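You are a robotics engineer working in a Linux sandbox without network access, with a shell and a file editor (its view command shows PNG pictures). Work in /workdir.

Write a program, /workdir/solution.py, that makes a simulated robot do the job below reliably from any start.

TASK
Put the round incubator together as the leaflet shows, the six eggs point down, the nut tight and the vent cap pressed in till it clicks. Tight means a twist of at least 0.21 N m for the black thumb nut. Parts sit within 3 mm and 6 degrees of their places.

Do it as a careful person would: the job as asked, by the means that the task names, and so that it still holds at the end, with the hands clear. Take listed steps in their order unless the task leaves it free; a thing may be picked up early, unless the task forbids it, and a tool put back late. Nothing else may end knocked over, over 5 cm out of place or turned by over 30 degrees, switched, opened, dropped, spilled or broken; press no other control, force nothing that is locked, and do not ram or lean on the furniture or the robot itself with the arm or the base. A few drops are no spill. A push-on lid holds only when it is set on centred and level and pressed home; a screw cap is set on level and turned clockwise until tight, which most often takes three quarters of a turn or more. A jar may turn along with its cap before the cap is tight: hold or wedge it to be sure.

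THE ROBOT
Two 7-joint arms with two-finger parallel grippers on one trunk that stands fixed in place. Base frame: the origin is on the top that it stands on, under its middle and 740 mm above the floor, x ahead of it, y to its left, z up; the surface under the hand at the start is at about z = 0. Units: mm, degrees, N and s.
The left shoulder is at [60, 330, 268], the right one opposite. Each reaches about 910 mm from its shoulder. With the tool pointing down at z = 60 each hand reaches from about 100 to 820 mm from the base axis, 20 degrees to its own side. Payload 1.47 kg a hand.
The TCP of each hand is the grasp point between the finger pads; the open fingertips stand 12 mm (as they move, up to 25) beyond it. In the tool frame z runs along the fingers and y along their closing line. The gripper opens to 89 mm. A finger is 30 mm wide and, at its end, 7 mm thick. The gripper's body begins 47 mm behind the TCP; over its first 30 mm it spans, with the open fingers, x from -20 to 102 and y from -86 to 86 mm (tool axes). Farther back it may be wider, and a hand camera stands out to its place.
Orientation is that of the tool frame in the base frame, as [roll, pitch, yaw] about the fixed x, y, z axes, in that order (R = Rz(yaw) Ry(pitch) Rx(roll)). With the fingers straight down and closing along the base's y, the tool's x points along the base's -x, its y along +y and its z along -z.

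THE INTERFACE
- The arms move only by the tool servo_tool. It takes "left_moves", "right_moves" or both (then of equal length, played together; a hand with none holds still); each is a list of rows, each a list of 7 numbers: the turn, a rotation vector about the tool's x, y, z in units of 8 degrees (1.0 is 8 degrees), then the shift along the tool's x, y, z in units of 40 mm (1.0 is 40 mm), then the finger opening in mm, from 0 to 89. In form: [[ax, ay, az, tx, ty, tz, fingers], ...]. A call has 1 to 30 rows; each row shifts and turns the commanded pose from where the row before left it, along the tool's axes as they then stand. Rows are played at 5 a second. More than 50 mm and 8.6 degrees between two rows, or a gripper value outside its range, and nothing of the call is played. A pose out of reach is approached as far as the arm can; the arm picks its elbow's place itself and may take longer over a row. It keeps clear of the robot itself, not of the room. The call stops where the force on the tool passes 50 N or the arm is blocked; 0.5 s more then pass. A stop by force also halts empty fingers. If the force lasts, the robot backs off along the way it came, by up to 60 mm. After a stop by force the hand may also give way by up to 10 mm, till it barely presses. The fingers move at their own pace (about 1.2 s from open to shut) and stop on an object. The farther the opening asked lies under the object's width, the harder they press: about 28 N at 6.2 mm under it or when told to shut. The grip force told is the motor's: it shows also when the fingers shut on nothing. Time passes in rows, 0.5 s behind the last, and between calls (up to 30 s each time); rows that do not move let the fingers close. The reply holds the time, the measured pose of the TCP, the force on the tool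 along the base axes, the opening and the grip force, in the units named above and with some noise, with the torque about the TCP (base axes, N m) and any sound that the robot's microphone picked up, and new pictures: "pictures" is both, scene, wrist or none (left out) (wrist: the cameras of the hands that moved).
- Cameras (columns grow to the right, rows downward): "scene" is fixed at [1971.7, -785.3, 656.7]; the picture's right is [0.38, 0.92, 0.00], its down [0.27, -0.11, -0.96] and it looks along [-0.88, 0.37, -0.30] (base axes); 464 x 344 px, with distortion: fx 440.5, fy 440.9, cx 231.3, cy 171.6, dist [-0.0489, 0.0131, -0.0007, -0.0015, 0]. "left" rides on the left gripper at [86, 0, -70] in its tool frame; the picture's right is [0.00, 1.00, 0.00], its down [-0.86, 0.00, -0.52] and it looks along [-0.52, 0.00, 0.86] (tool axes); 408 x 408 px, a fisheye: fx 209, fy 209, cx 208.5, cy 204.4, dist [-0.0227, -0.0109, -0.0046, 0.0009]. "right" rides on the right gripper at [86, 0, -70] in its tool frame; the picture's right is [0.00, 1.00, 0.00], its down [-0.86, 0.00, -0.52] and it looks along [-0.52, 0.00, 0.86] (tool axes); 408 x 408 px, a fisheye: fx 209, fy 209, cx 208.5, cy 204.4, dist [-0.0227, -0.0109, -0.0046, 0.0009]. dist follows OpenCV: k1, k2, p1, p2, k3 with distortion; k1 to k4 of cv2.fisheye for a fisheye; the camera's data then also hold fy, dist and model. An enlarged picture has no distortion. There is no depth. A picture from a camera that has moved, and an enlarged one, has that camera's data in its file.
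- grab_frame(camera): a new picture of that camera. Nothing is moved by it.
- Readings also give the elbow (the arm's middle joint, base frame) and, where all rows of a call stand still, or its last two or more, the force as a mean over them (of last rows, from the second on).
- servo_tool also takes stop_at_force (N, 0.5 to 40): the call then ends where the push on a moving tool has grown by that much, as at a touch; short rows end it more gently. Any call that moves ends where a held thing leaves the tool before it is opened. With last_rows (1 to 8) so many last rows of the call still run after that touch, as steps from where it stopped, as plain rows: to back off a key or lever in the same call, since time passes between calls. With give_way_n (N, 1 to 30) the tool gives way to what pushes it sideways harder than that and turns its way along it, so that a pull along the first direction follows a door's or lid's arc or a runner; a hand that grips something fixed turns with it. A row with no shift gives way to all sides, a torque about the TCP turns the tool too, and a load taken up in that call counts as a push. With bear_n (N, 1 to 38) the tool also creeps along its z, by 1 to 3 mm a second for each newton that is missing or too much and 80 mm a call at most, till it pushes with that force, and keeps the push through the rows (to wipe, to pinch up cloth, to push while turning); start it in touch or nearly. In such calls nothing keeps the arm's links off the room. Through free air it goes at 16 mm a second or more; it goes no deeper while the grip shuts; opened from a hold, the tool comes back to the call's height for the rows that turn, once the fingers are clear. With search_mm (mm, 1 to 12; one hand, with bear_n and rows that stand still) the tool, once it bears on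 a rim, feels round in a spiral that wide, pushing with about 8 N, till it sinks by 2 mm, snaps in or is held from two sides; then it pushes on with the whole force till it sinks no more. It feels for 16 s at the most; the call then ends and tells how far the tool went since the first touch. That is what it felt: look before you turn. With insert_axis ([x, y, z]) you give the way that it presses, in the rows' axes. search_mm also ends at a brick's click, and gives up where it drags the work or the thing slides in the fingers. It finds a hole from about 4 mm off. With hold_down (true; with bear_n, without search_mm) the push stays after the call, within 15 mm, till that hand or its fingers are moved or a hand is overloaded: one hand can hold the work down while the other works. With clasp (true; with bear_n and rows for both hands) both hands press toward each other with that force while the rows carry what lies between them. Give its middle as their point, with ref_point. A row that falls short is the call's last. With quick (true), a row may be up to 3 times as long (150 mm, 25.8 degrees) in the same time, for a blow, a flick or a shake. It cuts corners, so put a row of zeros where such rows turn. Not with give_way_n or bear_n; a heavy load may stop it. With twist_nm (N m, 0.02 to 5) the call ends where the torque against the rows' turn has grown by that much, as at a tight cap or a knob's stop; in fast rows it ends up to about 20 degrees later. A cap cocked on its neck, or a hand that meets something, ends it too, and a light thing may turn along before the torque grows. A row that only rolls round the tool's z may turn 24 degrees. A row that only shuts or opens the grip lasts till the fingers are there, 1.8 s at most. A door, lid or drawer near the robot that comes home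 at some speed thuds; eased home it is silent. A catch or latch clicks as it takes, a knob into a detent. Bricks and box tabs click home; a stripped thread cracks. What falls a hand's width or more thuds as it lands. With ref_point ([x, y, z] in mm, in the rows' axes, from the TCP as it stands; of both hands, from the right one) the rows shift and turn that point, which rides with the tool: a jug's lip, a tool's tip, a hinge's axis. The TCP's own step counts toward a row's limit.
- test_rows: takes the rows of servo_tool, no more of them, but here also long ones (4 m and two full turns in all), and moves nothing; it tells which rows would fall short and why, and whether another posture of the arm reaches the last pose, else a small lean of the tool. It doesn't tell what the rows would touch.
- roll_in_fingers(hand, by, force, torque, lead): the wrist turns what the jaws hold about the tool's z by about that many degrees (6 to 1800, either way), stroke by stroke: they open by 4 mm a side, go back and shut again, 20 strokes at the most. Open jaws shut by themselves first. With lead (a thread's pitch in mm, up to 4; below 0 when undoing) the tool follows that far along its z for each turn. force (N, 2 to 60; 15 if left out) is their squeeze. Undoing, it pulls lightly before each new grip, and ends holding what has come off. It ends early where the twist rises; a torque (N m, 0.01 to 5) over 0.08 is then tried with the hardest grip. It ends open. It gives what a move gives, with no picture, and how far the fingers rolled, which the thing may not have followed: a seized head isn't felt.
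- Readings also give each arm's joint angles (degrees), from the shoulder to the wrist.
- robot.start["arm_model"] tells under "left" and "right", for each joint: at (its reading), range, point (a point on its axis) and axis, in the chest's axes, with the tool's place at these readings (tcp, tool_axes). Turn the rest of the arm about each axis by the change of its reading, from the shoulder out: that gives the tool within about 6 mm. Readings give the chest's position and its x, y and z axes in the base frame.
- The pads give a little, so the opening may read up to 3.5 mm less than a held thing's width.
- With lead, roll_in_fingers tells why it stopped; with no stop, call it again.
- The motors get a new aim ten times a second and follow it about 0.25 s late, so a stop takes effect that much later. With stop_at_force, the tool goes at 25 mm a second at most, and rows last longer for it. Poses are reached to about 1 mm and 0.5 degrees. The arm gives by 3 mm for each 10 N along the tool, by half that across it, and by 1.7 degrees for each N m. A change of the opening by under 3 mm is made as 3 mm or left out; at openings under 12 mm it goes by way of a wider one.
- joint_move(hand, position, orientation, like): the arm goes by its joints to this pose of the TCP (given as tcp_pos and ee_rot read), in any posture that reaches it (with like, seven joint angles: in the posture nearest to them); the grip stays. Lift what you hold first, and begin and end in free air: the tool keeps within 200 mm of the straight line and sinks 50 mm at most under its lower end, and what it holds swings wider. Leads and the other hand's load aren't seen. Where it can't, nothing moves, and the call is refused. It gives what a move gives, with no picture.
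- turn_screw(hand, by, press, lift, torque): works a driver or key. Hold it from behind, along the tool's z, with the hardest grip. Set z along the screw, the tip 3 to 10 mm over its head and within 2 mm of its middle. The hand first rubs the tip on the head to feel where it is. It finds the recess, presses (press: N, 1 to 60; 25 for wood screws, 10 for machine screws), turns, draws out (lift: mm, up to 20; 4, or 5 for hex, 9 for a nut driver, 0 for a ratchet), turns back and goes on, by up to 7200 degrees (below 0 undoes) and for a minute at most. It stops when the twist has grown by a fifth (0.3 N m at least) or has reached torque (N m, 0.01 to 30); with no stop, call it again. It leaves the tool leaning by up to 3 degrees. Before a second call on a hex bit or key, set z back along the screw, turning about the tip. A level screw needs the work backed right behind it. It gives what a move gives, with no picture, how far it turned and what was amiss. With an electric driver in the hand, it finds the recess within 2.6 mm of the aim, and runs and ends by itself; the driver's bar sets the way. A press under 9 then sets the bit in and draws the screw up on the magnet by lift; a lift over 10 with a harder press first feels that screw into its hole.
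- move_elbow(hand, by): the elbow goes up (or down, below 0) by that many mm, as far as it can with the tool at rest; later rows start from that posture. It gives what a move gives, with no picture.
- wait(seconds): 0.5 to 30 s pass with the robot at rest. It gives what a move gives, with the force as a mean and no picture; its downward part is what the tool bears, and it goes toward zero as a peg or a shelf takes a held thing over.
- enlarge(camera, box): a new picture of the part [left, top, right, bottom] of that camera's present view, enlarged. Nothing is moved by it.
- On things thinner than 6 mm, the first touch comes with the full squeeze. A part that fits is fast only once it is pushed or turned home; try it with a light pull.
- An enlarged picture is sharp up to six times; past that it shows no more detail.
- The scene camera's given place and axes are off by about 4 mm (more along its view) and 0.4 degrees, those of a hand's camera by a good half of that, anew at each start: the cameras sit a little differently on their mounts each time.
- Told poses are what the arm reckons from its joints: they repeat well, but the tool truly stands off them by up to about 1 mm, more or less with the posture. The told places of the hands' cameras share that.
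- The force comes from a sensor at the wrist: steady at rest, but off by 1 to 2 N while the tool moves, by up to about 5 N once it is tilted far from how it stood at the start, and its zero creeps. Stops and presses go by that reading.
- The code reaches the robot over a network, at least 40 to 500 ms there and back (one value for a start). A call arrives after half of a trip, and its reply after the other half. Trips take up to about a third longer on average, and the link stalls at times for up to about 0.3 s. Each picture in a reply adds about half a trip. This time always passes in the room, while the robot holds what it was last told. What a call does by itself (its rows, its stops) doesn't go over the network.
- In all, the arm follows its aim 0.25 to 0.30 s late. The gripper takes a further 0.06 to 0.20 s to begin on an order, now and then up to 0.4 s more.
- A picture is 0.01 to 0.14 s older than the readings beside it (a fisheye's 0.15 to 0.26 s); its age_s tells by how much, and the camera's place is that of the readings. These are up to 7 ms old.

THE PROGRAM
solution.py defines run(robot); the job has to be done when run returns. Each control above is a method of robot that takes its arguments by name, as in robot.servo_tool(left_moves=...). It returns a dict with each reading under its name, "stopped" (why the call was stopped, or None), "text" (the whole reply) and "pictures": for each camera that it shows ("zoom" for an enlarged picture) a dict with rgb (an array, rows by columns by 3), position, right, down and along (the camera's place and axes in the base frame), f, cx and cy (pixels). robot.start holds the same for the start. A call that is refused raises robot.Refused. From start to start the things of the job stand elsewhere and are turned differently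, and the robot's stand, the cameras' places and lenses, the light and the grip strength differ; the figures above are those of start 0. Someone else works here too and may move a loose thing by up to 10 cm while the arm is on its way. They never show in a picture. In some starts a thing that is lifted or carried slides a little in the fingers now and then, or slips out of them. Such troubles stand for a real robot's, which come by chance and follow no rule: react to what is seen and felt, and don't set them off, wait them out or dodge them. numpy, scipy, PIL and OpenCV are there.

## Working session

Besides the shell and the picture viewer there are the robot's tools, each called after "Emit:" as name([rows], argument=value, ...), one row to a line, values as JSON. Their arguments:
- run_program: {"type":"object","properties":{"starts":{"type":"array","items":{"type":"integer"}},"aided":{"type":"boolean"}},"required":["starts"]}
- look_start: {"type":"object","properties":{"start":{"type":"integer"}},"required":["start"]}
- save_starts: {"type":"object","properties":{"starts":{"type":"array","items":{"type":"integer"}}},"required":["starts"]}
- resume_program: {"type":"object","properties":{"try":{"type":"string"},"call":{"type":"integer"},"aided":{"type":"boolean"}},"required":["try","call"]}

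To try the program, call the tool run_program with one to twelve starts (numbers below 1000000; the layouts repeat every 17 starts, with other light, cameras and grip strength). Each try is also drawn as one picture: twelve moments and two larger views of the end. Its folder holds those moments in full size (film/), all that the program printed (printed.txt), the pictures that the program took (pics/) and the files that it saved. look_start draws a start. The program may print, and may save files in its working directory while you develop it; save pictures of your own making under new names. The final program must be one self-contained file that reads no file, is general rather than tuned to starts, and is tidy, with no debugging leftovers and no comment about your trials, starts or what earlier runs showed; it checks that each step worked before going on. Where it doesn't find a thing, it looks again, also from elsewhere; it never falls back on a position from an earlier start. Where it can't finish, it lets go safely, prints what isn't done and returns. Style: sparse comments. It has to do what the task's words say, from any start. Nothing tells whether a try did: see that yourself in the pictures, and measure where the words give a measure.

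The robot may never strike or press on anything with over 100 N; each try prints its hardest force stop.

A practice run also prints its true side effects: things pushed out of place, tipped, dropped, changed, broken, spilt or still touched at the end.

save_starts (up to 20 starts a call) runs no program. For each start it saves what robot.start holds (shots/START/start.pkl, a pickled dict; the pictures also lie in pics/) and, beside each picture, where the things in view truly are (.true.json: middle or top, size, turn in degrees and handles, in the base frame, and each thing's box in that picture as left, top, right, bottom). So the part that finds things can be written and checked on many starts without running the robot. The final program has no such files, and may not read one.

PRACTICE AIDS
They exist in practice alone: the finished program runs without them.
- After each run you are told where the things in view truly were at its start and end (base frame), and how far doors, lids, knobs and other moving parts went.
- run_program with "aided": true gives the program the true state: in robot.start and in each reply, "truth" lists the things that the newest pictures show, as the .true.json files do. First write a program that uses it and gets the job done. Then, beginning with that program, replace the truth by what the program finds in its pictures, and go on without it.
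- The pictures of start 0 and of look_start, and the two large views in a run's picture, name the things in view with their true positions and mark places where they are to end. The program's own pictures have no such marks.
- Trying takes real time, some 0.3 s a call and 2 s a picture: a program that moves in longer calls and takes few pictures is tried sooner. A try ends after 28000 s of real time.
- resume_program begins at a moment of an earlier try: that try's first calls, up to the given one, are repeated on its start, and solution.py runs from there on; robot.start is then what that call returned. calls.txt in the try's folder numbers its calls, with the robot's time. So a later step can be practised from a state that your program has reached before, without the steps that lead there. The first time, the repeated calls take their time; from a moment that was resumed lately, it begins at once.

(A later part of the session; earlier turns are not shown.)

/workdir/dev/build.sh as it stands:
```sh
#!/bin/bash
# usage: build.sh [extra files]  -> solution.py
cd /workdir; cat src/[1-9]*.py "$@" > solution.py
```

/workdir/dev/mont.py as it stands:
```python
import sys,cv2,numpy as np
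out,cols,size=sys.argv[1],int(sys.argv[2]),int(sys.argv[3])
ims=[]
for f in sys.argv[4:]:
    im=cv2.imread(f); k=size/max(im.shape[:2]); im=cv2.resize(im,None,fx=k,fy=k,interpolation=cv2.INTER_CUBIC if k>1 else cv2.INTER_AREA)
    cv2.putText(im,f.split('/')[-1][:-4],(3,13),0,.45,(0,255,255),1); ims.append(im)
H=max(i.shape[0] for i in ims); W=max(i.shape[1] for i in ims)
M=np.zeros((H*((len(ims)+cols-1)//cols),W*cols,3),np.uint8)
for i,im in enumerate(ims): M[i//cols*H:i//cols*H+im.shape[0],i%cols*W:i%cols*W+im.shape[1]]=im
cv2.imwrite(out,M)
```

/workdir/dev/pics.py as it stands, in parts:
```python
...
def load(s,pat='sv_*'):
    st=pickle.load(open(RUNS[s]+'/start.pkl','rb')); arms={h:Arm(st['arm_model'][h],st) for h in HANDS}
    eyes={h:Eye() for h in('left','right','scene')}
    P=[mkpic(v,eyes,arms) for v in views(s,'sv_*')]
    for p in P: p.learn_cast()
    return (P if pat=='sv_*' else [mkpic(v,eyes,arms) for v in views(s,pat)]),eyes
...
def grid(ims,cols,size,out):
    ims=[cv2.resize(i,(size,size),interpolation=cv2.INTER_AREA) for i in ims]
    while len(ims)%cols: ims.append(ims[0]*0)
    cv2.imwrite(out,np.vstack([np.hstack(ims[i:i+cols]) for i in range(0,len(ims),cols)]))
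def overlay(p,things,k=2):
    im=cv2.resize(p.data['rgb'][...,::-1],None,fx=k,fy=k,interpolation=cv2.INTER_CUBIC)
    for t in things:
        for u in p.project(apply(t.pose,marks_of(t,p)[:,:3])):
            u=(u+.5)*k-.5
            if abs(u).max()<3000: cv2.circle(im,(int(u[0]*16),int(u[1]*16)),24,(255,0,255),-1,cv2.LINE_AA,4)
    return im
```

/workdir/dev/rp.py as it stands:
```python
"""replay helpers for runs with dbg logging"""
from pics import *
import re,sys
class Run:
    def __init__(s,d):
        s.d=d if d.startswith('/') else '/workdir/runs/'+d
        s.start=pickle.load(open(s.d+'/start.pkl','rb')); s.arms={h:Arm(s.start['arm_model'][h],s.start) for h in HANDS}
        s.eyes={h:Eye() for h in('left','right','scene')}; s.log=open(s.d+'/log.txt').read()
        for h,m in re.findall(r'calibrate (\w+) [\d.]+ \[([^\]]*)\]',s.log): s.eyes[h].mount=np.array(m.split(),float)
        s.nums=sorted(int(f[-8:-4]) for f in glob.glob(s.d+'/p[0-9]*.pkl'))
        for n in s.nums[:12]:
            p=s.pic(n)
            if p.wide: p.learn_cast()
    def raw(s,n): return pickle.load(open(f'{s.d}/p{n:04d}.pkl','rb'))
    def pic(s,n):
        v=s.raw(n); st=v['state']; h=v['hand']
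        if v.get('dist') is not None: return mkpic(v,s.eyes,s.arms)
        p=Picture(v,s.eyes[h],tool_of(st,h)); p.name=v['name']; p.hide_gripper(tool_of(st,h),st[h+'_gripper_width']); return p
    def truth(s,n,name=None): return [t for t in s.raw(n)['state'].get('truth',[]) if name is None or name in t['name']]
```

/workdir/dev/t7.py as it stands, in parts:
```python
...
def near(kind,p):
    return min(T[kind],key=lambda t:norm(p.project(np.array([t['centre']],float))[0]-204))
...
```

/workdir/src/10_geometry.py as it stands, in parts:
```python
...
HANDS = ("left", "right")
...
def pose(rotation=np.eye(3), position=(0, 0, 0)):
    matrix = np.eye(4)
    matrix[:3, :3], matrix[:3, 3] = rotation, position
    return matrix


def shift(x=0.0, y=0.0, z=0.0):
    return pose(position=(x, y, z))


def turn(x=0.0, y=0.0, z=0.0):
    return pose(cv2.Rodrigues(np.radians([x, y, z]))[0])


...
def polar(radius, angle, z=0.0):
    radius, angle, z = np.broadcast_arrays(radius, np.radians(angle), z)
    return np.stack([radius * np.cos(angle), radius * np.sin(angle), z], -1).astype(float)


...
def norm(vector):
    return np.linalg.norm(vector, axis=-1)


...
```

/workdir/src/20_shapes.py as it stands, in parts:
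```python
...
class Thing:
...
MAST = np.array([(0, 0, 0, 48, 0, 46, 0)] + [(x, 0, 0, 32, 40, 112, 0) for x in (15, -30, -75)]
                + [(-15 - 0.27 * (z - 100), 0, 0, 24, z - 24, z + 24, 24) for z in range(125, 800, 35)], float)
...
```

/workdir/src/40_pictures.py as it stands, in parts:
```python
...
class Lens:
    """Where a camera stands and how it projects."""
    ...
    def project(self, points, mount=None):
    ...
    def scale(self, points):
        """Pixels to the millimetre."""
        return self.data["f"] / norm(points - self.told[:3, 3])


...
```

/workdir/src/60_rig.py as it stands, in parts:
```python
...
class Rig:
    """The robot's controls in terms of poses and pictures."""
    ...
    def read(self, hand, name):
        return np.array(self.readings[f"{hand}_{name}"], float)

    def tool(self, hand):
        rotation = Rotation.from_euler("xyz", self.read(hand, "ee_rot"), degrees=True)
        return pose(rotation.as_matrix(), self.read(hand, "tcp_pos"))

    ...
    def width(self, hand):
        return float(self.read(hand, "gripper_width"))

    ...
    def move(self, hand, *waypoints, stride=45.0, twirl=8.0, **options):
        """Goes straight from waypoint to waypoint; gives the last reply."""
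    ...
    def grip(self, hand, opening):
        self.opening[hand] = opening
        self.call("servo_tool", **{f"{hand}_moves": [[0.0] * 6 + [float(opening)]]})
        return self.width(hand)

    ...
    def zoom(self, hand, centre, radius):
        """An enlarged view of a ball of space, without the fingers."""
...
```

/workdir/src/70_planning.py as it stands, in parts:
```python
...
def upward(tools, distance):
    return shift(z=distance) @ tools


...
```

```bash
cd /workdir && cut -c1-190 runs/020_start0/log.txt | grep -v "stock\|refined" | tail -n +190 | head -24; echo; echo START2; cut -c1-190 runs/020_start2/log.txt | grep -v "stock\|refined\|servo_tool.*touch" | sed -n '/PLAN carousel/,$p' | head -32; echo START4;  cut -c1-210 runs/020_start4/log.txt | grep -B9 -A2 "!!" | grep -v "truth\|hold\|base\|lower\|inspect" | tail -n 100 | head -70
```

```text
 805.2 #424 PLAN dome left [635.   81.1   0. ] tilt 0.0 yaw 0.0 lean 0 heading -30 -> [368.8 -61.6  48. ] tilt 0.0 yaw -15.7 final
 816.5 #430   examine dome 0.92 [634.2  80.8   0. ] tilt 0.0 yaw 0.0 moved [-0.78 -0.3   0.  ]
 821.2 #433   examine dome 0.59 [634.8  80.2   0. ] tilt 0.0 yaw 0.0 moved [ 0.66 -0.55  0.  ]
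 823.8 #434   take True 47.9 27.3
 827.8 #435       truth clear dome [370.0, -63.0, 171.0] tilt 0 yaw -16.0
 827.8 #436   hold 0.63 [-0.29 -0.74  0.25  0.    0.    0.  ] 0.88 [-1.04 -0.75  0.99  0.   -0.08  0.  ] width 47.9
 827.8 #437 !! check_base the base has moved
 827.8 #437   ONWARD [ 240. -260.    0.] tilt 0.0 yaw -45.0 relay
 832.1 #438       truth clear dome [239.0, -261.0, 132.0] tilt 0 yaw -46.0
 832.1 #439   hold 0.88 [-0.    0.29 -0.04  0.   -0.    0.  ] 0.88 [ 0.03  0.29 -0.07  0.   -0.01 -0.  ] width 47.9
 838.0 #441       truth clear dome [239.0, -260.0, 52.0] tilt 0 yaw -46.0
 840.4 #443       truth clear dome [241.0, -261.0, 54.0] tilt 0 yaw -46.0
 843.6 #445     servo_tool {'stop_at_force': 5} stopped: stopped in row 5 (left hand): touch heard: None
 843.6 #445       truth clear dome [240.0, -261.0, 48.0] tilt 0 yaw -46.0
 843.6 #445   lower -0.6 [ 0.08 -0.33] [ 0.7  0.5 -0.1]
 846.5 #447 PLAN dome left [ 240. -260.    0.] tilt 0.0 yaw -45.0 lean 0 heading -75 -> [368.8 -61.6  48. ] tilt 0.0 yaw -30.7 final
 848.2 #450   examine dome 0.91 [ 239.8 -260.9    0. ] tilt 0.0 yaw -45.0 moved [-0.24 -0.94  0.  ]
 853.1 #453   examine dome 0.56 [ 240.3 -261.8    0. ] tilt 0.0 yaw -45.0 moved [ 0.51 -0.88  0.  ]
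 855.1 #454   take True 47.9 22.4
 858.8 #456   hold 0.7 [-0.09 -0.46  0.26  0.   -0.   -0.  ] 0.89 [-0.67 -0.45  0.82  0.   -0.03 -0.  ] width 47.9
 858.8 #457 !! check_base the base has moved
 858.8 #457   ONWARD [ 240. -260.    0.] tilt 0.0 yaw -45.0 relay
 863.0 #459   hold 0.87 [-0.01  0.16  0.06  0.    0.    0.  ] 0.88 [-0.12  0.16  0.16 -0.   -0.07 -0.  ] width 47.9
 874.4 #465     servo_tool {'stop_at_force': 5} stopped: stopped in row 5 (left hand): touch heard: None

START2
 205.2 #130 PLAN carousel right [763.1 -65.3   0. ] tilt 0.0 yaw 34.1 lean 24 heading 4 -> [480.3  44.1  42. ] tilt 0.0 yaw 59.8 final
 215.7 #136   examine carousel 0.76 [763.2 -66.2   0. ] tilt 0.0 yaw 34.2 moved [ 0.14 -0.96  0.  ]
 220.4 #139   examine carousel 0.64 [763.8 -65.7   0. ] tilt 0.0 yaw 34.2 moved [0.54 0.51 0.  ]
 222.8 #140   take True 29.6 21.8
 226.6 #141       truth egg carousel [481.0, 44.0, 129.0] tilt 0 yaw 121.0
 226.6 #142   hold 0.72 [-0.66 -0.21  0.61  0.   -0.    0.1 ] 0.79 [-0.84 -0.22  0.95 -0.   -0.14  0.1 ] width 29.6
 226.6 #143 !! check_base the base has moved
 226.6 #143   ONWARD [560. 280.   0.] tilt 0.0 yaw 75.0 relay
 231.0 #144       truth egg carousel [561.0, 280.0, 67.0] tilt 0 yaw 135.0
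 231.0 #145   hold 0.78 [ 0.63 -0.04  0.14 -0.   -0.   -0.04] 0.78 [ 0.61 -0.04  0.2  -0.    0.02 -0.04] width 29.6
 237.9 #149       truth egg carousel [560.0, 280.0, 23.0] tilt 0 yaw 136.0
 243.4 #153       truth egg carousel [561.0, 281.0, 17.0] tilt 0 yaw 135.0
 243.4 #153   lower -0.9 [0.75 0.88] [ 0.9 -0.4  2.6]
 246.4 #155       truth egg carousel [562.0, 282.0, 95.0] tilt 0 yaw 135.0
 246.4 #155 PLAN carousel left [560. 280.   0.] tilt 0.0 yaw 75.0 lean 0 heading -15 -> [480.3  44.1  42. ] tilt 0.0 yaw 59.8 final
 249.0 #156       truth egg carousel [519.0, 229.0, 377.0] tilt 0 yaw 135.0
 251.4 #157     joint_move {'hand': 'right', 'position': [365.3904034337845, -383.7309350767484, 400.0], 'orientation': [180.0, 0.0, -9.99999999999999], 'like': [-10.000970378672006, -30.353
 251.4 #157       truth egg carousel [434.0, -177.0, 57.0] tilt 30 yaw 96.0
 251.4 #157       truth leaflet [426.0, -310.0, 133.0] tilt 0 yaw -178.0
 253.9 #158       truth egg carousel [432.0, -132.0, 22.0] tilt 4 yaw 97.0
 253.9 #158       truth hatching egg [546.0, -74.0, 21.0] tilt 84 yaw -82.0
 257.4 #161   examine carousel 0.17 [551.4 272.2   0. ] tilt 0.0 yaw 75.0 moved [-8.61 -7.76  0.  ]
 257.4 #161 !! take the carousel is no longer in its place
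 306.4 #200   find_again carousel [560. 280.   0.] tilt 0.0 yaw 75.0
 306.4 #200 PLAN carousel right [ 430.4 -131.3    0. ] tilt 0.0 yaw 36.3 lean 0 heading 6 -> [480.3  44.1  42. ] tilt 0.0 yaw 59.8 final
 319.0 #204   examine carousel 0.3 [ 428.3 -132.1    0. ] tilt 0.0 yaw 36.1 moved [-2.07 -0.84  0.  ]
 319.0 #204 !! take the carousel is no longer in its place
 321.9 #207   examine carousel 0.48 [ 427.9 -132.6    0. ] tilt 0.0 yaw 36.1 moved [-0.98 -1.3   0.  ]
 321.9 #207   find_again carousel [ 427.9 -132.6    0. ] tilt 0.0 yaw 36.1
 321.9 #207 PLAN carousel right [ 427.9 -132.6    0. ] tilt 0.0 yaw 36.1 lean 0 heading 6 -> [480.3  44.1  42. ] tilt 0.0 yaw 59.8 final
 326.6 #211   examine carousel 0.29 [ 428.  -132.1    0. ] tilt 0.0 yaw 36.0 moved [0.06 0.54 0.  ]
 326.6 #211 !! take the carousel is no longer in its place
START4
 594.4 #319 PLAN egg right [56.6 90.9  0. ] tilt 0.0 yaw 0.0 lean 0 heading 90 -> [400.6  94.2  46. ] tilt 0.0 yaw -15.4 final
 604.4 #324     test right hand would fall short: row 1, 2, 3, 4, 5, 6, 7, 8, 9, 10, 11, 12, 13, 14, 15, 16, 17, 18, 19 (row 1: the arm would meet the other arm; short by 161.0 mm and 0.0 degrees; another postu
 604.4 #324 !! take the right arm cannot go the planned way
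 604.4 #324 PLAN egg left [56.6 90.9  0. ] tilt 0.0 yaw 0.0 lean 0 heading -75 -> [371.2  44.2  46. ] tilt 0.0 yaw 29.6 final
 613.4 #329   examine egg 0.89 [55.2 91.2  0. ] tilt 0.0 yaw 0.0 moved [-1.42  0.26  0.  ]
 617.6 #332   examine egg 0.42 [55.5 89.5  0. ] tilt 0.0 yaw 0.0 moved [ 0.25 -1.62  0.  ]
 617.6 #332 !! take the egg is no longer in its place
 621.5 #336   examine egg 0.96 [54.9 92.2  0. ] tilt 0.0 yaw 0.0 moved [-1.36  0.88  0.  ]
 621.5 #336   find_again egg [54.9 92.2  0. ] tilt 0.0 yaw 0.0
 621.5 #336 PLAN egg right [54.9 92.2  0. ] tilt 0.0 yaw 0.0 lean 0 heading 90 -> [400.6  94.2  46. ] tilt 0.0 yaw -15.4 final
 629.2 #339     test right hand would fall short: row 1, 2, 3, 4, 5, 6, 7, 8, 9, 10, 11, 12, 13, 14 (row 1: the arm would meet the other arm; short by 169.0 mm and 0.0 degrees; another posture of the arm reache
 629.2 #339 !! take the right arm cannot go the planned way
 629.2 #339 PLAN egg left [54.9 92.2  0. ] tilt 0.0 yaw 0.0 lean 0 heading -75 -> [371.2  44.2  46. ] tilt 0.0 yaw 29.6 final
 638.1 #344   examine egg 0.87 [56. 91.  0.] tilt 0.0 yaw 0.0 moved [ 1.08 -1.24  0.  ]
 642.4 #347   examine egg 0.49 [60.4 72.3 18.1] tilt 84.0 yaw 10.4 moved [  4.39 -18.69  18.12]
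 642.4 #347 !! take the fingers did not get around the egg
 642.4 #347 PLAN egg left [128.1  67.6   0. ] tilt 0.0 yaw 0.0 lean 0 heading -75 -> [371.2  44.2  46. ] tilt 0.0 yaw 29.6 final
 650.7 #353   examine egg 0.86 [131.2  66.4   3.8] tilt 3.7 yaw -0.0 moved [ 3.1  -1.23  3.76]
 654.7 #356   examine egg 0.73 [127.9  72.4   3.5] tilt 10.2 yaw 1.1 moved [-3.32  6.03 -0.26]
 654.7 #356 !! take the fingers did not get around the egg
 654.7 #356 PLAN egg right [127.9  72.4   3.5] tilt 10.2 yaw 1.1 lean 6 heading -255 -> [400.6  94.2  46. ] tilt 0.0 yaw -30.4 final
 666.0 #363   examine egg 0.94 [129.3  65.9   3.5] tilt 1.5 yaw 1.1 moved [ 1.39 -6.49  0.04]
--
 687.5 #379     servo_tool {'stop_at_force': 3} stopped: stopped in row 8 (right hand): touch heard: None
 689.9 #382 PLAN egg right [215.6 322.3   0. ] tilt 0.0 yaw 0.0 lean 12 heading 75 -> [487.2  44.2  46. ] tilt 0.0 yaw -30.4 final
 693.7 #385     test right hand would fall short: row 1, 2, 3, 4, 5 (row 1: the arm would meet the other arm; short by 119.0 mm and 0.0 degrees; another posture of the arm reaches the last pose)
 693.7 #385 !! take the right arm cannot go the planned way
 693.7 #385 PLAN egg right [215.6 322.3   0. ] tilt 0.0 yaw 0.0 lean 12 heading -240 -> [487.2  44.2  46. ] tilt 0.0 yaw -75.4 final
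 698.1 #389   examine egg 0.75 [214.5 321.4   0. ] tilt 0.0 yaw 0.0 moved [-1.11 -0.87  0.  ]
--
 720.9 #405 PLAN egg right [375.3 300.3  18.1] tilt 84.0 yaw 76.1 lean 24 heading -183 -> [420. 320.   0.] tilt 0.0 yaw -90.0 relay
 728.6 #410   examine egg 0.97 [356.5 299.7   0. ] tilt 0.0 yaw 76.1 moved [-18.8   -0.6  -18.12]
 728.6 #410   take False 59.7 0.0
 728.6 #410 PLAN egg left [356.5 299.7   0. ] tilt 0.0 yaw 76.1 lean 0 heading -44 -> [459.5  94.5  46. ] tilt 0.0 yaw 74.4 final
 738.1 #416   examine egg 0.84 [356.4 299.6   0. ] tilt 0.0 yaw 76.1 moved [-0.14 -0.1   0.  ]
 742.3 #419   examine egg 0.56 [370.1 286.9  18.1] tilt 84.0 yaw 51.8 moved [ 13.73 -12.71  18.12]
 742.3 #419 !! take the fingers did not get around the egg
 742.3 #419 PLAN egg left [370.1 286.9  18.1] tilt 84.0 yaw 51.8 lean 36 heading -218 -> [420. 320.   0.] tilt 0.0 yaw -45.0 relay
 754.4 #425   examine egg 0.64 [355.8 302.    0. ] tilt 0.0 yaw 51.8 moved [-14.31  15.14 -18.12]
 754.4 #425   take False 60.0 0.0
 754.4 #425 PLAN egg left [355.8 302.    0. ] tilt 0.0 yaw 51.8 lean 0 heading 52 -> [459.5  94.5  46. ] tilt 0.0 yaw -15.6 final
 758.3 #428   examine egg 0.62 [356.4 300.6   0. ] tilt 0.0 yaw 51.8 moved [ 0.62 -1.47  0.  ]
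 762.6 #431   examine egg 0.57 [368.7 315.3  18.1] tilt 84.0 yaw 129.5 moved [12.31 14.7  18.12]
 762.6 #431 !! take the fingers did not get around the egg
 762.6 #431 PLAN egg right [368.7 315.3  18.1] tilt 84.0 yaw 129.5 lean 36 heading 47 -> [420. 320.   0.] tilt 0.0 yaw -30.0 relay
 776.3 #438   examine egg 0.87 [356.4 298.7   0. ] tilt 0.0 yaw 129.5 moved [-12.27 -16.54 -18.12]
--
 830.8 #480 PLAN egg right [60.4 72.3 18.1] tilt 84.0 yaw 10.4 lean 24 heading -259 -> [197.9 232.8  18.1] tilt 84.0 yaw -4.6 relay
 838.7 #485   examine egg 0.84 [55.4 91.1  0. ] tilt 0.0 yaw 10.4 moved [ -4.99  18.78 -18.12]
 838.7 #485   take False 59.7 0.0
 838.7 #485 PLAN egg right [55.4 91.1  0. ] tilt 0.0 yaw 10.4 lean 0 heading 40 -> [459.  94.  46.] tilt 0.0 yaw -45.5 final
 841.7 #488   examine egg 0.77 [55.8 90.4  0. ] tilt 0.0 yaw 10.4 moved [ 0.34 -0.74  0.  ]
 846.0 #491   examine egg 0.49 [ 70.1 102.8  18.1] tilt 84.0 yaw -52.2 moved [14.36 12.43 18.12]
 846.0 #491 !! take the fingers did not get around the egg
 846.0 #491 PLAN egg left [ 70.1 102.8  18.1] tilt 84.0 yaw -52.2 lean 6 heading 37 -> [341.9 256.2  18.1] tilt 84.0 yaw -52.2 relay
 859.6 #498   examine egg 0.74 [55.8 90.9  0. ] tilt 0.0 yaw -52.2 moved [-14.36 -11.85 -18.12]
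 859.6 #498   take False 60.0 0.1
 859.6 #498 PLAN egg left [55.8 90.9  0. ] tilt 0.0 yaw -52.2 lean 0 heading -157 -> [459.  94.  46.] tilt 0.0 yaw 59.5 final
 869.1 #503   examine egg 0.67 [55.  91.5  0. ] tilt 0.0 yaw -52.2 moved [-0.74  0.58  0.  ]
 873.5 #506   examine egg 0.49 [38.1 82.2 18.1] tilt 84.0 yaw -59.2 moved [-16.88  -9.26  18.12]
 873.5 #506 !! take the fingers did not get around the egg
 873.5 #506 PLAN egg right [38.1 82.2 18.1] tilt 84.0 yaw -59.2 lean 36 heading -149 -> [200. 260.   0.] tilt 0.0 yaw -60.0 relay
 884.7 #511     test right hand would fall short: row 1, 2, 3, 4, 5, 6, 7, 8, 9, 10, 11, 12 (row 1: the arm would meet the other arm; short by 174.0 mm and 0.0 degrees; no clear posture reaches the last pose fr
 884.7 #511 !! take the right arm cannot go the planned way
 884.7 #511 PLAN egg right [38.1 82.2 18.1] tilt 84.0 yaw -59.2 lean 36 heading 31 -> [200. 260.   0.] tilt 0.0 yaw -15.0 relay
 889.5 #513     test right hand would fall short: row 1, 2, 3, 4, 5, 6, 7, 8, 9, 10, 11, 12 (row 1: the arm would meet the other arm; short by 176.0 mm and 0.0 degrees; another posture of the arm reaches the la
 889.5 #513 !! take the right arm cannot go the planned way
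 889.5 #513 PLAN egg right [38.1 82.2 18.1] tilt 84.0 yaw -59.2 lean 42 heading -149 -> [200. 260.   0.] tilt 0.0 yaw -60.0 relay
 895.1 #515     test right hand would fall short: row 1, 2, 3, 4, 5, 6, 7, 8, 9, 10, 11, 12 (row 1: the arm would meet the other arm; short by 171.0 mm and 0.0 degrees; no clear posture reaches the last pose fr
 895.1 #515 !! take the right arm cannot go the planned way
```

```bash
cd /workdir/dev && cat >> rp.py <<'EOF'
def ctx(R,n):
    c=pickle.load(open(f'{R.d}/c{n:04d}.pkl','rb')); c['things']=[Thing(a,b,s) for a,b,s in c['things']]; return c
def cases(R):
    out=[]
    for f in sorted(glob.glob(R.d+'/c[0-9]*.pkl')):
        n=int(f[-8:-4]); c=ctx(R,n); c['n']=n; out.append(c)
    return out
NAMES={v:k for k,v in SHORT.items()}
def true_thing(R,n,name,near):
    L=[t for t in R.truth(n) if t['name']==NAMES[name]]
    if not L: return None
    t=min(L,key=lambda t:norm(np.array(t['centre'])-near[:3,3])); c=np.array(t['centre'],float)
    h={'pot':12.5,'egg':27.2,'carousel':17,'nut':9,'dome':47.5,'cap':13,'base':46}[name]
    if name=='base': return Thing(name,shift(*(c[:2]-polar(8,t['yaw']-90)[:2]))@turn(z=t['yaw']-90)),t
    return Thing(name,shift(*c)@turn(z=t['yaw'])@shift(z=-h)),t
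def sheet(items,cols=4,size=480,out='/tmp/a.png'):
    ims=[]
    for p,things,label in items:
        im=overlay(p,things); cv2.putText(im,label,(8,30),0,1.0,(0,255,0),2); ims.append(im)
    grid(ims,cols,size,out)
EOF
cat > a4.py <<'EOF'
from rp import *
items=[]
for d,ns in (('020_start4',(329,332,347,356)),('020_start0',(200,214,215,232,246,307,310,320,433,436,437)),('020_start2',(143,))):
    R=Run(d)
    for n in ns:
        c=ctx(R,n); p=R.pic(n); t=Thing(c['name'],c['pose'])
        items.append((p,[t],f"{d[-1]} {n} {c['name']} {c['why']}"))
sheet(items)
EOF
python a4.py
```

```text
(no output)
```

View /tmp/a.png

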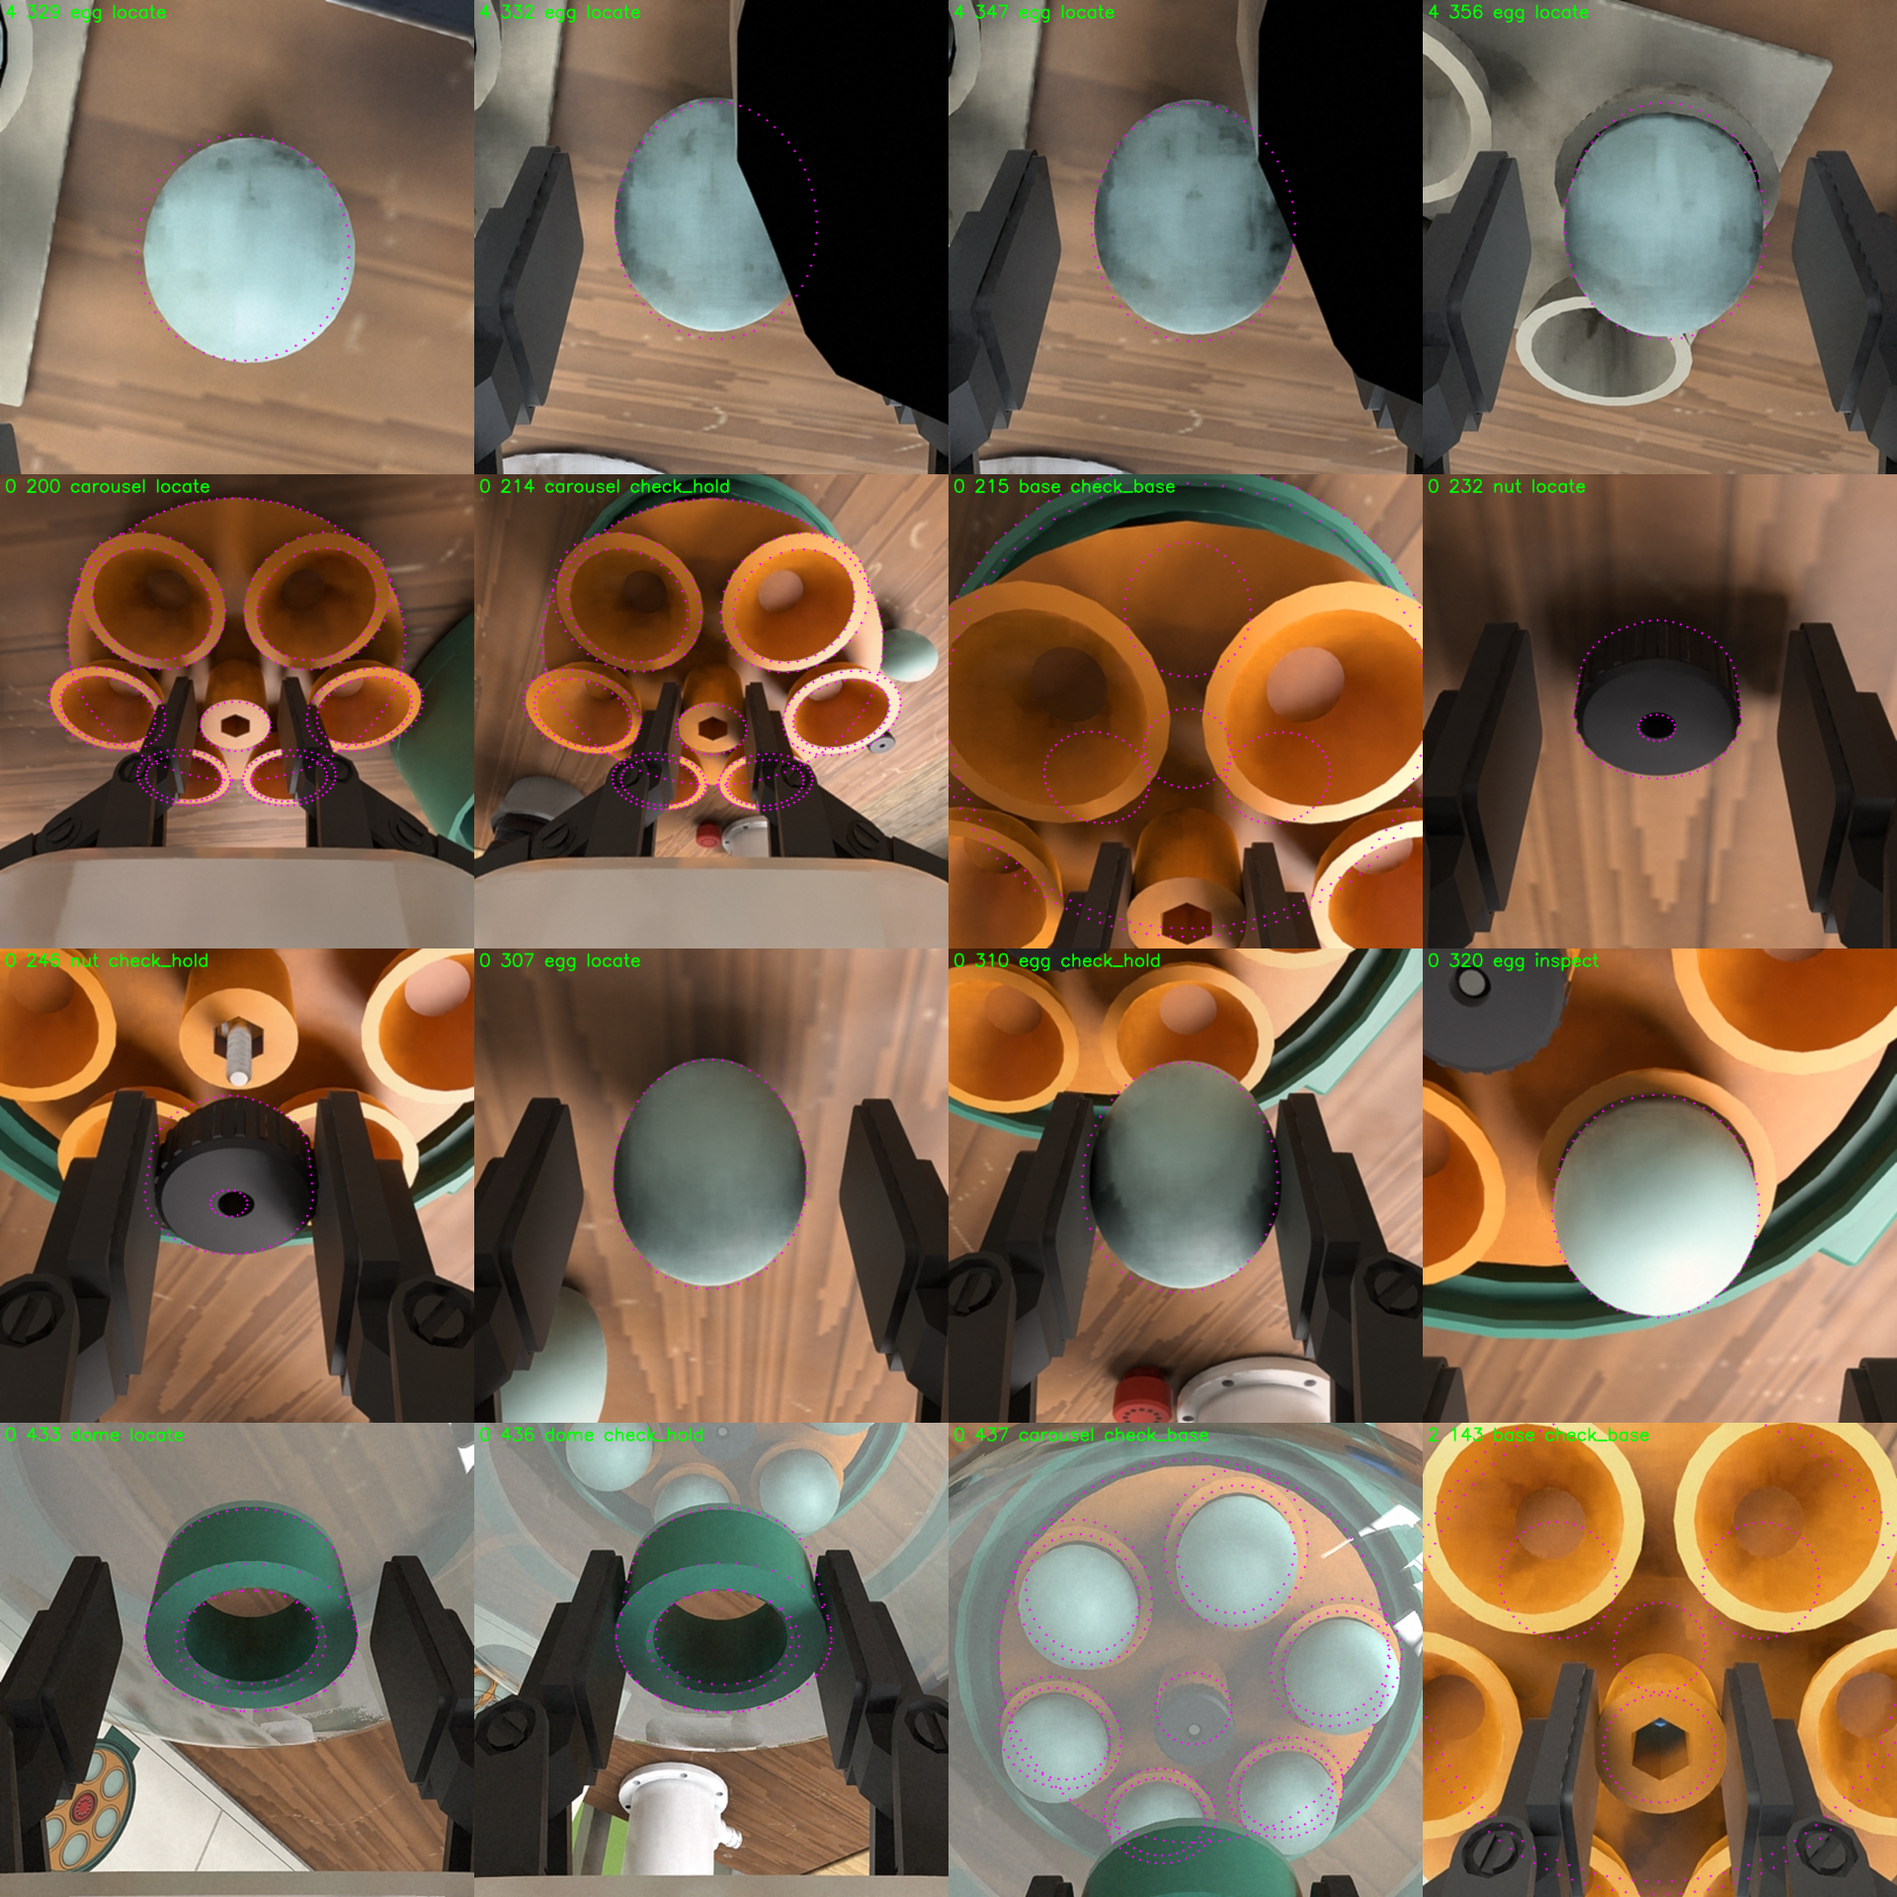

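```bash
cd /workdir/dev && cat > a5.py <<'EOF'
from rp import *
ims=[]
for d,ns in (('020_start4',(336,335)),):
    pass
def draw_solids(p,S,k=3):
    im=cv2.resize(p.data['rgb'][...,::-1],None,fx=k,fy=k,interpolation=cv2.INTER_CUBIC)
    for x,y,_,r,b,t,_ in S:
        for z in (b,t):
            u=(p.project(polar(r,np.arange(0,361,10),z)+(x,y,0))+.5)*k
            cv2.polylines(im,[u.astype(np.int32)],False,(255,0,255),1)
    c=(p.project(np.array([[0,0,60.]]))[0]*k).astype(int); h=int(130*p.scale(np.array([0,0,60.]))*k)
    im=cv2.copyMakeBorder(im,h,h,h,h,0); return cv2.convertScaleAbs(im[c[1]:c[1]+2*h,c[0]:c[0]+2*h],alpha=1.7)
for d in ('020_start4','020_start8','020_start0'):
    R=Run(d); W=[R.pic(n) for n in R.nums if R.raw(n).get('dist') is not None]
    W=[p for p in W if (abs(p.project(np.array([[0,0,60.]]))[0]-204)<170).all()]
    W.sort(key=lambda p:-p.scale(np.array([0,0,60.])))
    for p in W[:4]: ims.append(draw_solids(p,MAST[:4])); print(d,p.name,p.told[:3,3])
grid(ims,4,450,'/tmp/a.png')
EOF
python a5.py; cd ..; cat > dev/e11.py <<'EOF'

import pickle as _pk, re
np.set_printoptions(precision=1, suppress=True, linewidth=220, legacy='1.25')
def run(robot):
    st=_pk.load(open('/workdir/runs/020_start2/start.pkl','rb'))
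    robot.start={**st,**robot.start,'pictures':st['pictures']}
    rig=Rig(robot); rig.lenses={h:Lens(st['pictures'][h],rig.eyes[h],pose(Rotation.from_euler('xyz',st[h+'_ee_rot'],degrees=True).as_matrix(),st[h+'_tcp_pos'])) for h in HANDS}
    h='right'
    def show(tag): print(tag,rig.width(h),rig.read(h,'grip_force'),rig.read(h,'wrist_force'),rig.tool(h)[:3,3],[t['centre'] for t in rig.readings['truth'] if 'carou' in t['name']])
    show('start')
    for w in (34,37,39):
        rig.grip(h,w); rig.zoom(h,np.array([560,280,20.]),50); show(w)
        rig.move(h,upward(rig.tool(h),20),stride=5); rig.zoom(h,np.array([560,280,20.]),50); show('up')
        if w<39: rig.move(h,upward(rig.tool(h),-20),stride=5,stop_at_force=4)
EOF
dev/build.sh dev/e11.py
```

```text
020_start4 0335 [ 77.1   7.9 469.7]
020_start4 0180 [239.1  -5.1 469.2]
020_start4 0029 [238.6   6.2 469.6]
020_start4 0010 [238.7  -5.4 469.6]
020_start8 0188 [166.5  13.5 470.4]
020_start8 0210 [166.9  14.2 470.3]
020_start8 0177 [168.2  13.  470.3]
020_start8 0221 [168.6  14.1 470.1]
020_start0 0097 [ 400.6 -119.7  238.6]
020_start0 0203 [192.4  59.2 469.2]
020_start0 0101 [420.1 -18.6 238.6]
020_start0 0116 [ 409.1 -112.8  237.5]
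```

View /tmp/a.png

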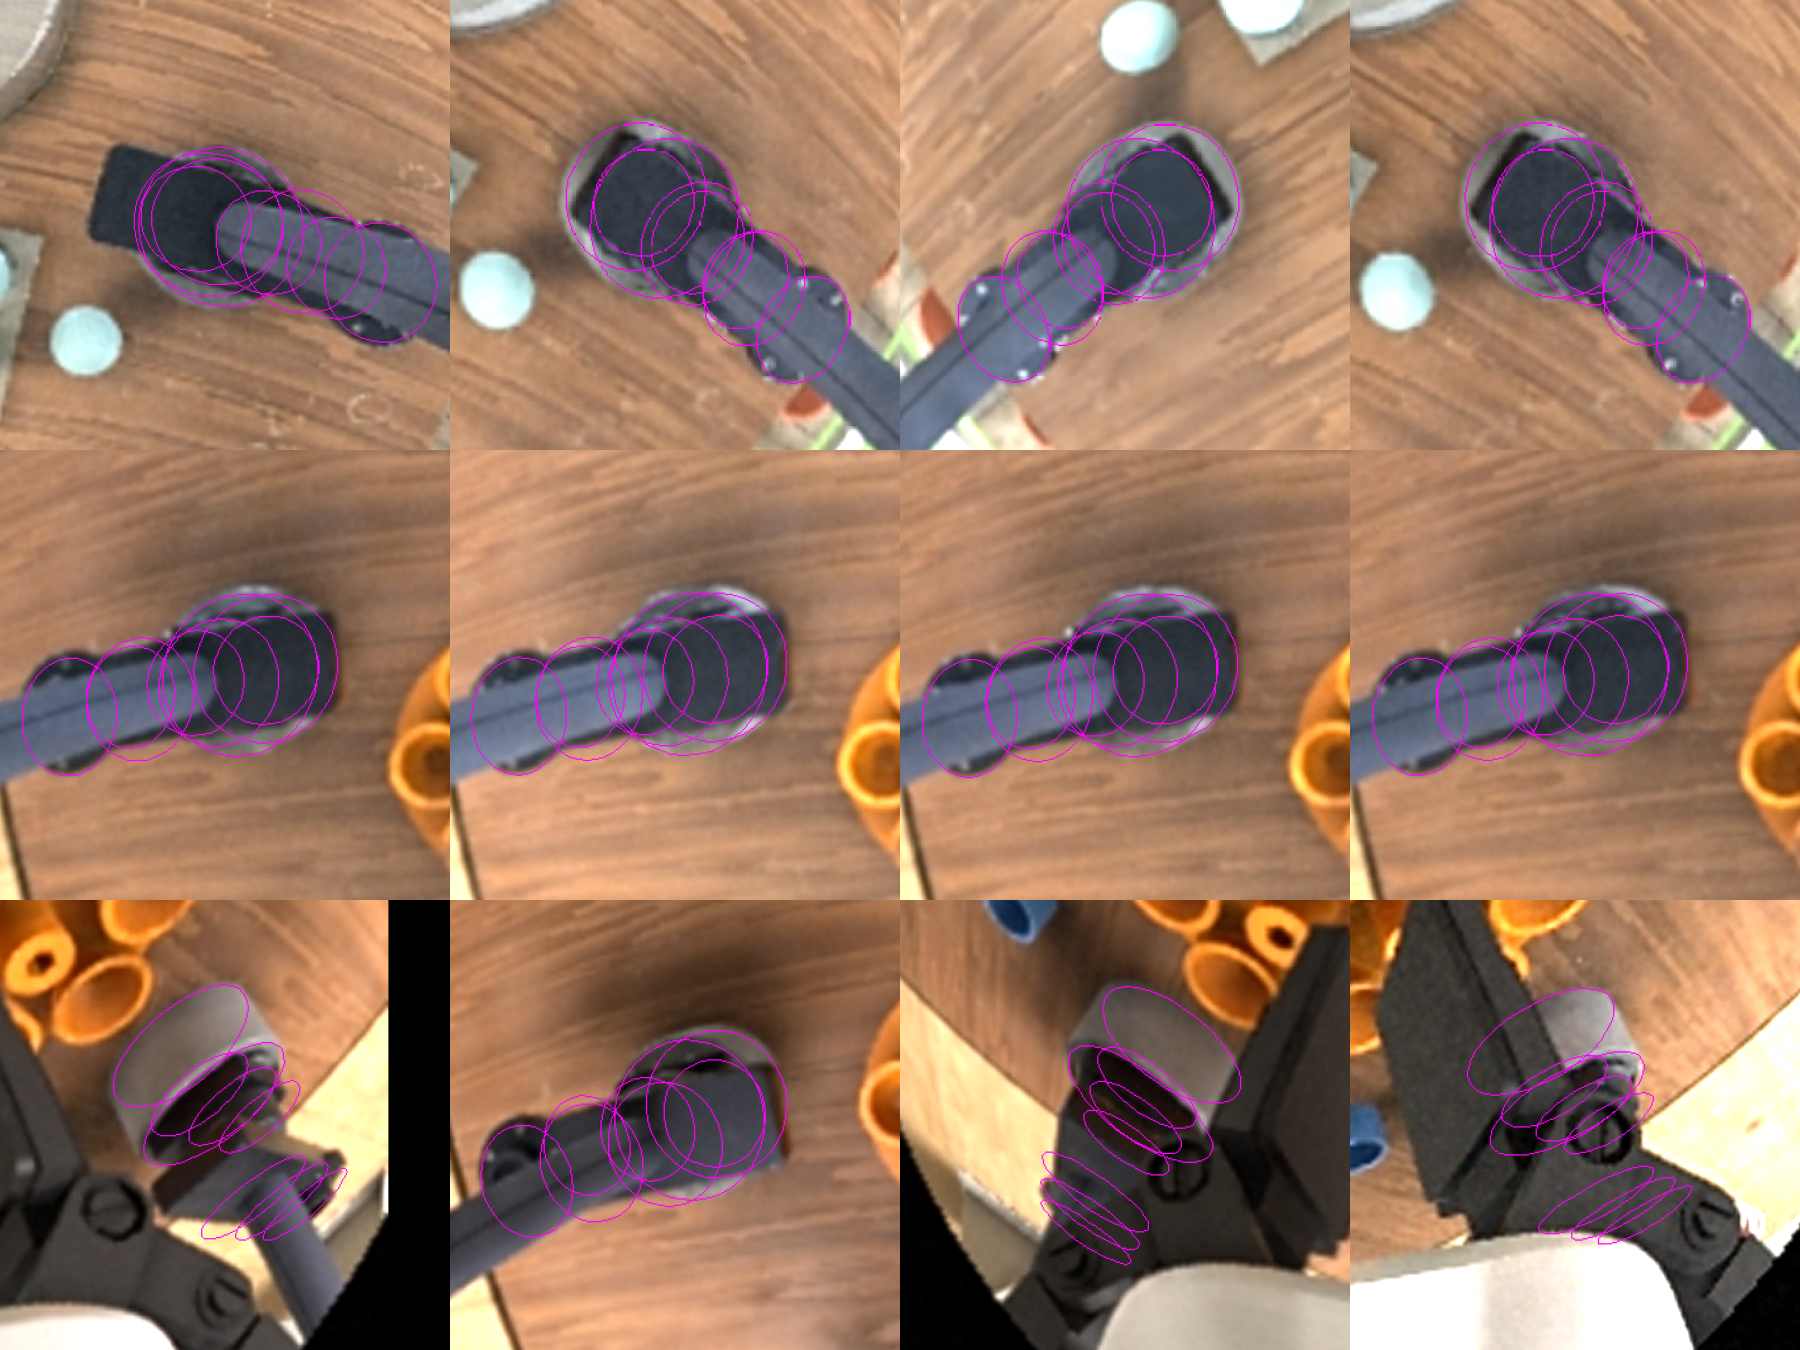

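Emit:
resume_program(try="020_start2", call=153, aided=true)

```text
start 2: the program ran to its end; ended at 261 s after 14 calls; force stops 0; side effects: none; picture: runs/021_start2/film.png
truly, at the start (base frame, mm): round incubator base middle [480.0, 53.0, 46.0], turned -180.0 degrees; water pot middle [502.0, 239.0, 13.0], turned 1.0 degrees; water pot middle [719.0, 87.0, 13.0], turned -44.0 degrees; water pot middle [816.0, 228.0, 13.0], turned 125.0 degrees; egg carousel middle [765.0, -65.0, 17.0], turned 94.0 degrees; hatching egg middle [372.0, 294.0, 27.0], turned 133.0 degrees; hatching egg middle [258.0, 60.0, 31.0], turned -180.0 degrees; hatching egg middle [256.0, 223.0, 27.0], turned 22.0 degrees; hatching egg middle [520.0, -99.0, 27.0], turned -21.0 degrees; hatching egg middle [84.0, 176.0, 27.0], turned 172.0 degrees; hatching egg middle [259.0, 290.0, 27.0], turned -88.0 degrees; clear dome middle [260.0, -90.0, 48.0], turned -180.0 degrees; black thumb nut middle [644.0, 101.0, 9.0], turned -101.0 degrees; vent cap middle [843.0, 138.0, 13.0], turned -120.0 degrees; leaflet middle [426.0, -307.0, 133.0], turned -178.0 degrees; hatching egg holder middle [257.0, 93.0, 13.0], turned -180.0 degrees
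truly, at the end (base frame, mm): round incubator base middle [480.0, 53.0, 46.0], turned 180.0 degrees; water pot middle [525.0, 19.0, 27.0], turned -14.0 degrees; water pot middle [434.0, 18.0, 27.0], turned -15.0 degrees; water pot middle [480.0, 97.0, 27.0], turned 61.0 degrees; egg carousel middle [561.0, 281.0, 17.0], turned 135.0 degrees; hatching egg middle [372.0, 294.0, 27.0], turned 133.0 degrees; hatching egg middle [258.0, 60.0, 31.0], turned -180.0 degrees; hatching egg middle [256.0, 223.0, 27.0], turned 22.0 degrees; hatching egg middle [520.0, -99.0, 27.0], turned -21.0 degrees; hatching egg middle [84.0, 176.0, 27.0], turned 172.0 degrees; hatching egg middle [259.0, 290.0, 27.0], turned -88.0 degrees; clear dome middle [260.0, -90.0, 48.0], turned -180.0 degrees; black thumb nut middle [644.0, 101.0, 9.0], turned -101.0 degrees; vent cap middle [843.0, 138.0, 13.0], turned -120.0 degrees; hatching egg holder middle [257.0, 93.0, 13.0], turned -180.0 degrees
start 29.6 22.0 [ 0.9 -0.4  2.6] [558.2 277.7  45.7] [[561.0, 281.0, 17.0]]
34 34.0 0.0 [ 0.2 -0.2  0.1] [558.  277.6  45.5] [[561.0, 281.0, 17.0]]
up 34.0 0.1 [ 0.4 -0.3 -0.2] [557.8 277.1  63.6] [[561.0, 281.0, 17.0]]
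37 36.6 0.0 [ 0.3 -0.2  0.3] [558.  276.9  42.8] [[561.0, 281.0, 17.0]]
up 36.6 0.0 [ 0.3 -0.2 -0.3] [558.2 276.9  63. ] [[561.0, 281.0, 17.0]]
39 40.0 0.1 [ 0.3 -0.2 -0.1] [558.5 277.   43.1] [[561.0, 281.0, 17.0]]
up 40.0 0.0 [ 0.5 -0.3 -0.2] [557.7 276.2  63.2] [[561.0, 281.0, 17.0]]
```

```bash
cd /workdir && python - <<'EOF'
s=open('dev/e11.py').read()
i=s.index("    for w in (34")
s=s[:i]+'''    rig.opening[h]=39
    p=rig.zoom(h,np.array([560,280,20.]),45); cv2.imwrite('a.png',p.data['rgb'][...,::-1]); show('z'); print(rig.tool(h))
    rig.move(h,upward(rig.tool(h),20),stride=5); p=rig.zoom(h,np.array([560,280,20.]),45); cv2.imwrite('b.png',p.data['rgb'][...,::-1]); show('up')
    rig.move(h,upward(rig.tool(h),20),stride=5); p=rig.zoom(h,np.array([560,280,40.]),45); cv2.imwrite('c.png',p.data['rgb'][...,::-1]); show('up')
'''
open('dev/e11.py','w').write(s)
EOF
dev/build.sh dev/e11.py; sed -n 150,157p runs/020_start2/calls.txt
```

```text
150 239.1 s servo_tool
151 240.4 s servo_tool
152 241.6 s servo_tool
153 243.4 s servo_tool
154 245.0 s servo_tool
155 246.4 s servo_tool
156 249.0 s servo_tool
157 251.4 s joint_move
```

Emit:
resume_program(try="020_start2", call=154, aided=true)

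```text
start 2: the program ran to its end; ended at 250 s after 5 calls; force stops 0; side effects: ri wheel is still touched; picture: runs/022_start2/film.png
truly, at the start (base frame, mm): round incubator base middle [480.0, 53.0, 46.0], turned -180.0 degrees; water pot middle [502.0, 239.0, 13.0], turned 1.0 degrees; water pot middle [719.0, 87.0, 13.0], turned -44.0 degrees; water pot middle [816.0, 228.0, 13.0], turned 125.0 degrees; egg carousel middle [765.0, -65.0, 17.0], turned 94.0 degrees; hatching egg middle [372.0, 294.0, 27.0], turned 133.0 degrees; hatching egg middle [258.0, 60.0, 31.0], turned -180.0 degrees; hatching egg middle [256.0, 223.0, 27.0], turned 22.0 degrees; hatching egg middle [520.0, -99.0, 27.0], turned -21.0 degrees; hatching egg middle [84.0, 176.0, 27.0], turned 172.0 degrees; hatching egg middle [259.0, 290.0, 27.0], turned -88.0 degrees; clear dome middle [260.0, -90.0, 48.0], turned -180.0 degrees; black thumb nut middle [644.0, 101.0, 9.0], turned -101.0 degrees; vent cap middle [843.0, 138.0, 13.0], turned -120.0 degrees; leaflet middle [426.0, -307.0, 133.0], turned -178.0 degrees; hatching egg holder middle [257.0, 93.0, 13.0], turned -180.0 degrees
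truly, at the end (base frame, mm): round incubator base middle [480.0, 53.0, 46.0], turned 180.0 degrees; water pot middle [525.0, 19.0, 27.0], turned -14.0 degrees; water pot middle [434.0, 18.0, 27.0], turned -15.0 degrees; water pot middle [480.0, 97.0, 27.0], turned 61.0 degrees; egg carousel middle [562.0, 281.0, 60.0], turned 135.0 degrees; hatching egg middle [372.0, 294.0, 27.0], turned 133.0 degrees; hatching egg middle [258.0, 60.0, 31.0], turned -180.0 degrees; hatching egg middle [256.0, 223.0, 27.0], turned 22.0 degrees; hatching egg middle [520.0, -99.0, 27.0], turned -21.0 degrees; hatching egg middle [84.0, 176.0, 27.0], turned 172.0 degrees; hatching egg middle [259.0, 290.0, 27.0], turned -88.0 degrees; clear dome middle [260.0, -90.0, 48.0], turned -180.0 degrees; black thumb nut middle [644.0, 101.0, 9.0], turned -101.0 degrees; vent cap middle [843.0, 138.0, 13.0], turned -120.0 degrees; hatching egg holder middle [257.0, 93.0, 13.0], turned -180.0 degrees
start 38.5 0.1 [ 0.1 -0.4 -1.2] [557.9 277.2  42.1] [[563.0, 282.0, 18.0]]
z 38.5 0.1 [ 0.1 -0.4 -1.2] [557.9 277.2  42.1] [[563.0, 282.0, 19.0]]
[[  0.6   0.7   0.3 557.9]
 [  0.6  -0.7   0.3 277.2]
 [  0.4   0.   -0.9  42.1]
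 [  0.    0.    0.    1. ]]
up 38.5 0.0 [ 0.4 -0.5 -1.2] [557.6 276.3  62.4] [[562.0, 281.0, 39.0]]
up 38.5 0.0 [ 0.2 -0.2 -1.3] [557.5 276.1  83.3] [[562.0, 281.0, 60.0]]
```

```bash
cd /workdir && python dev/mont.py /tmp/a.png 3 640 runs/022_start2/{a,b,c}.png
```

```text
(no output)
```

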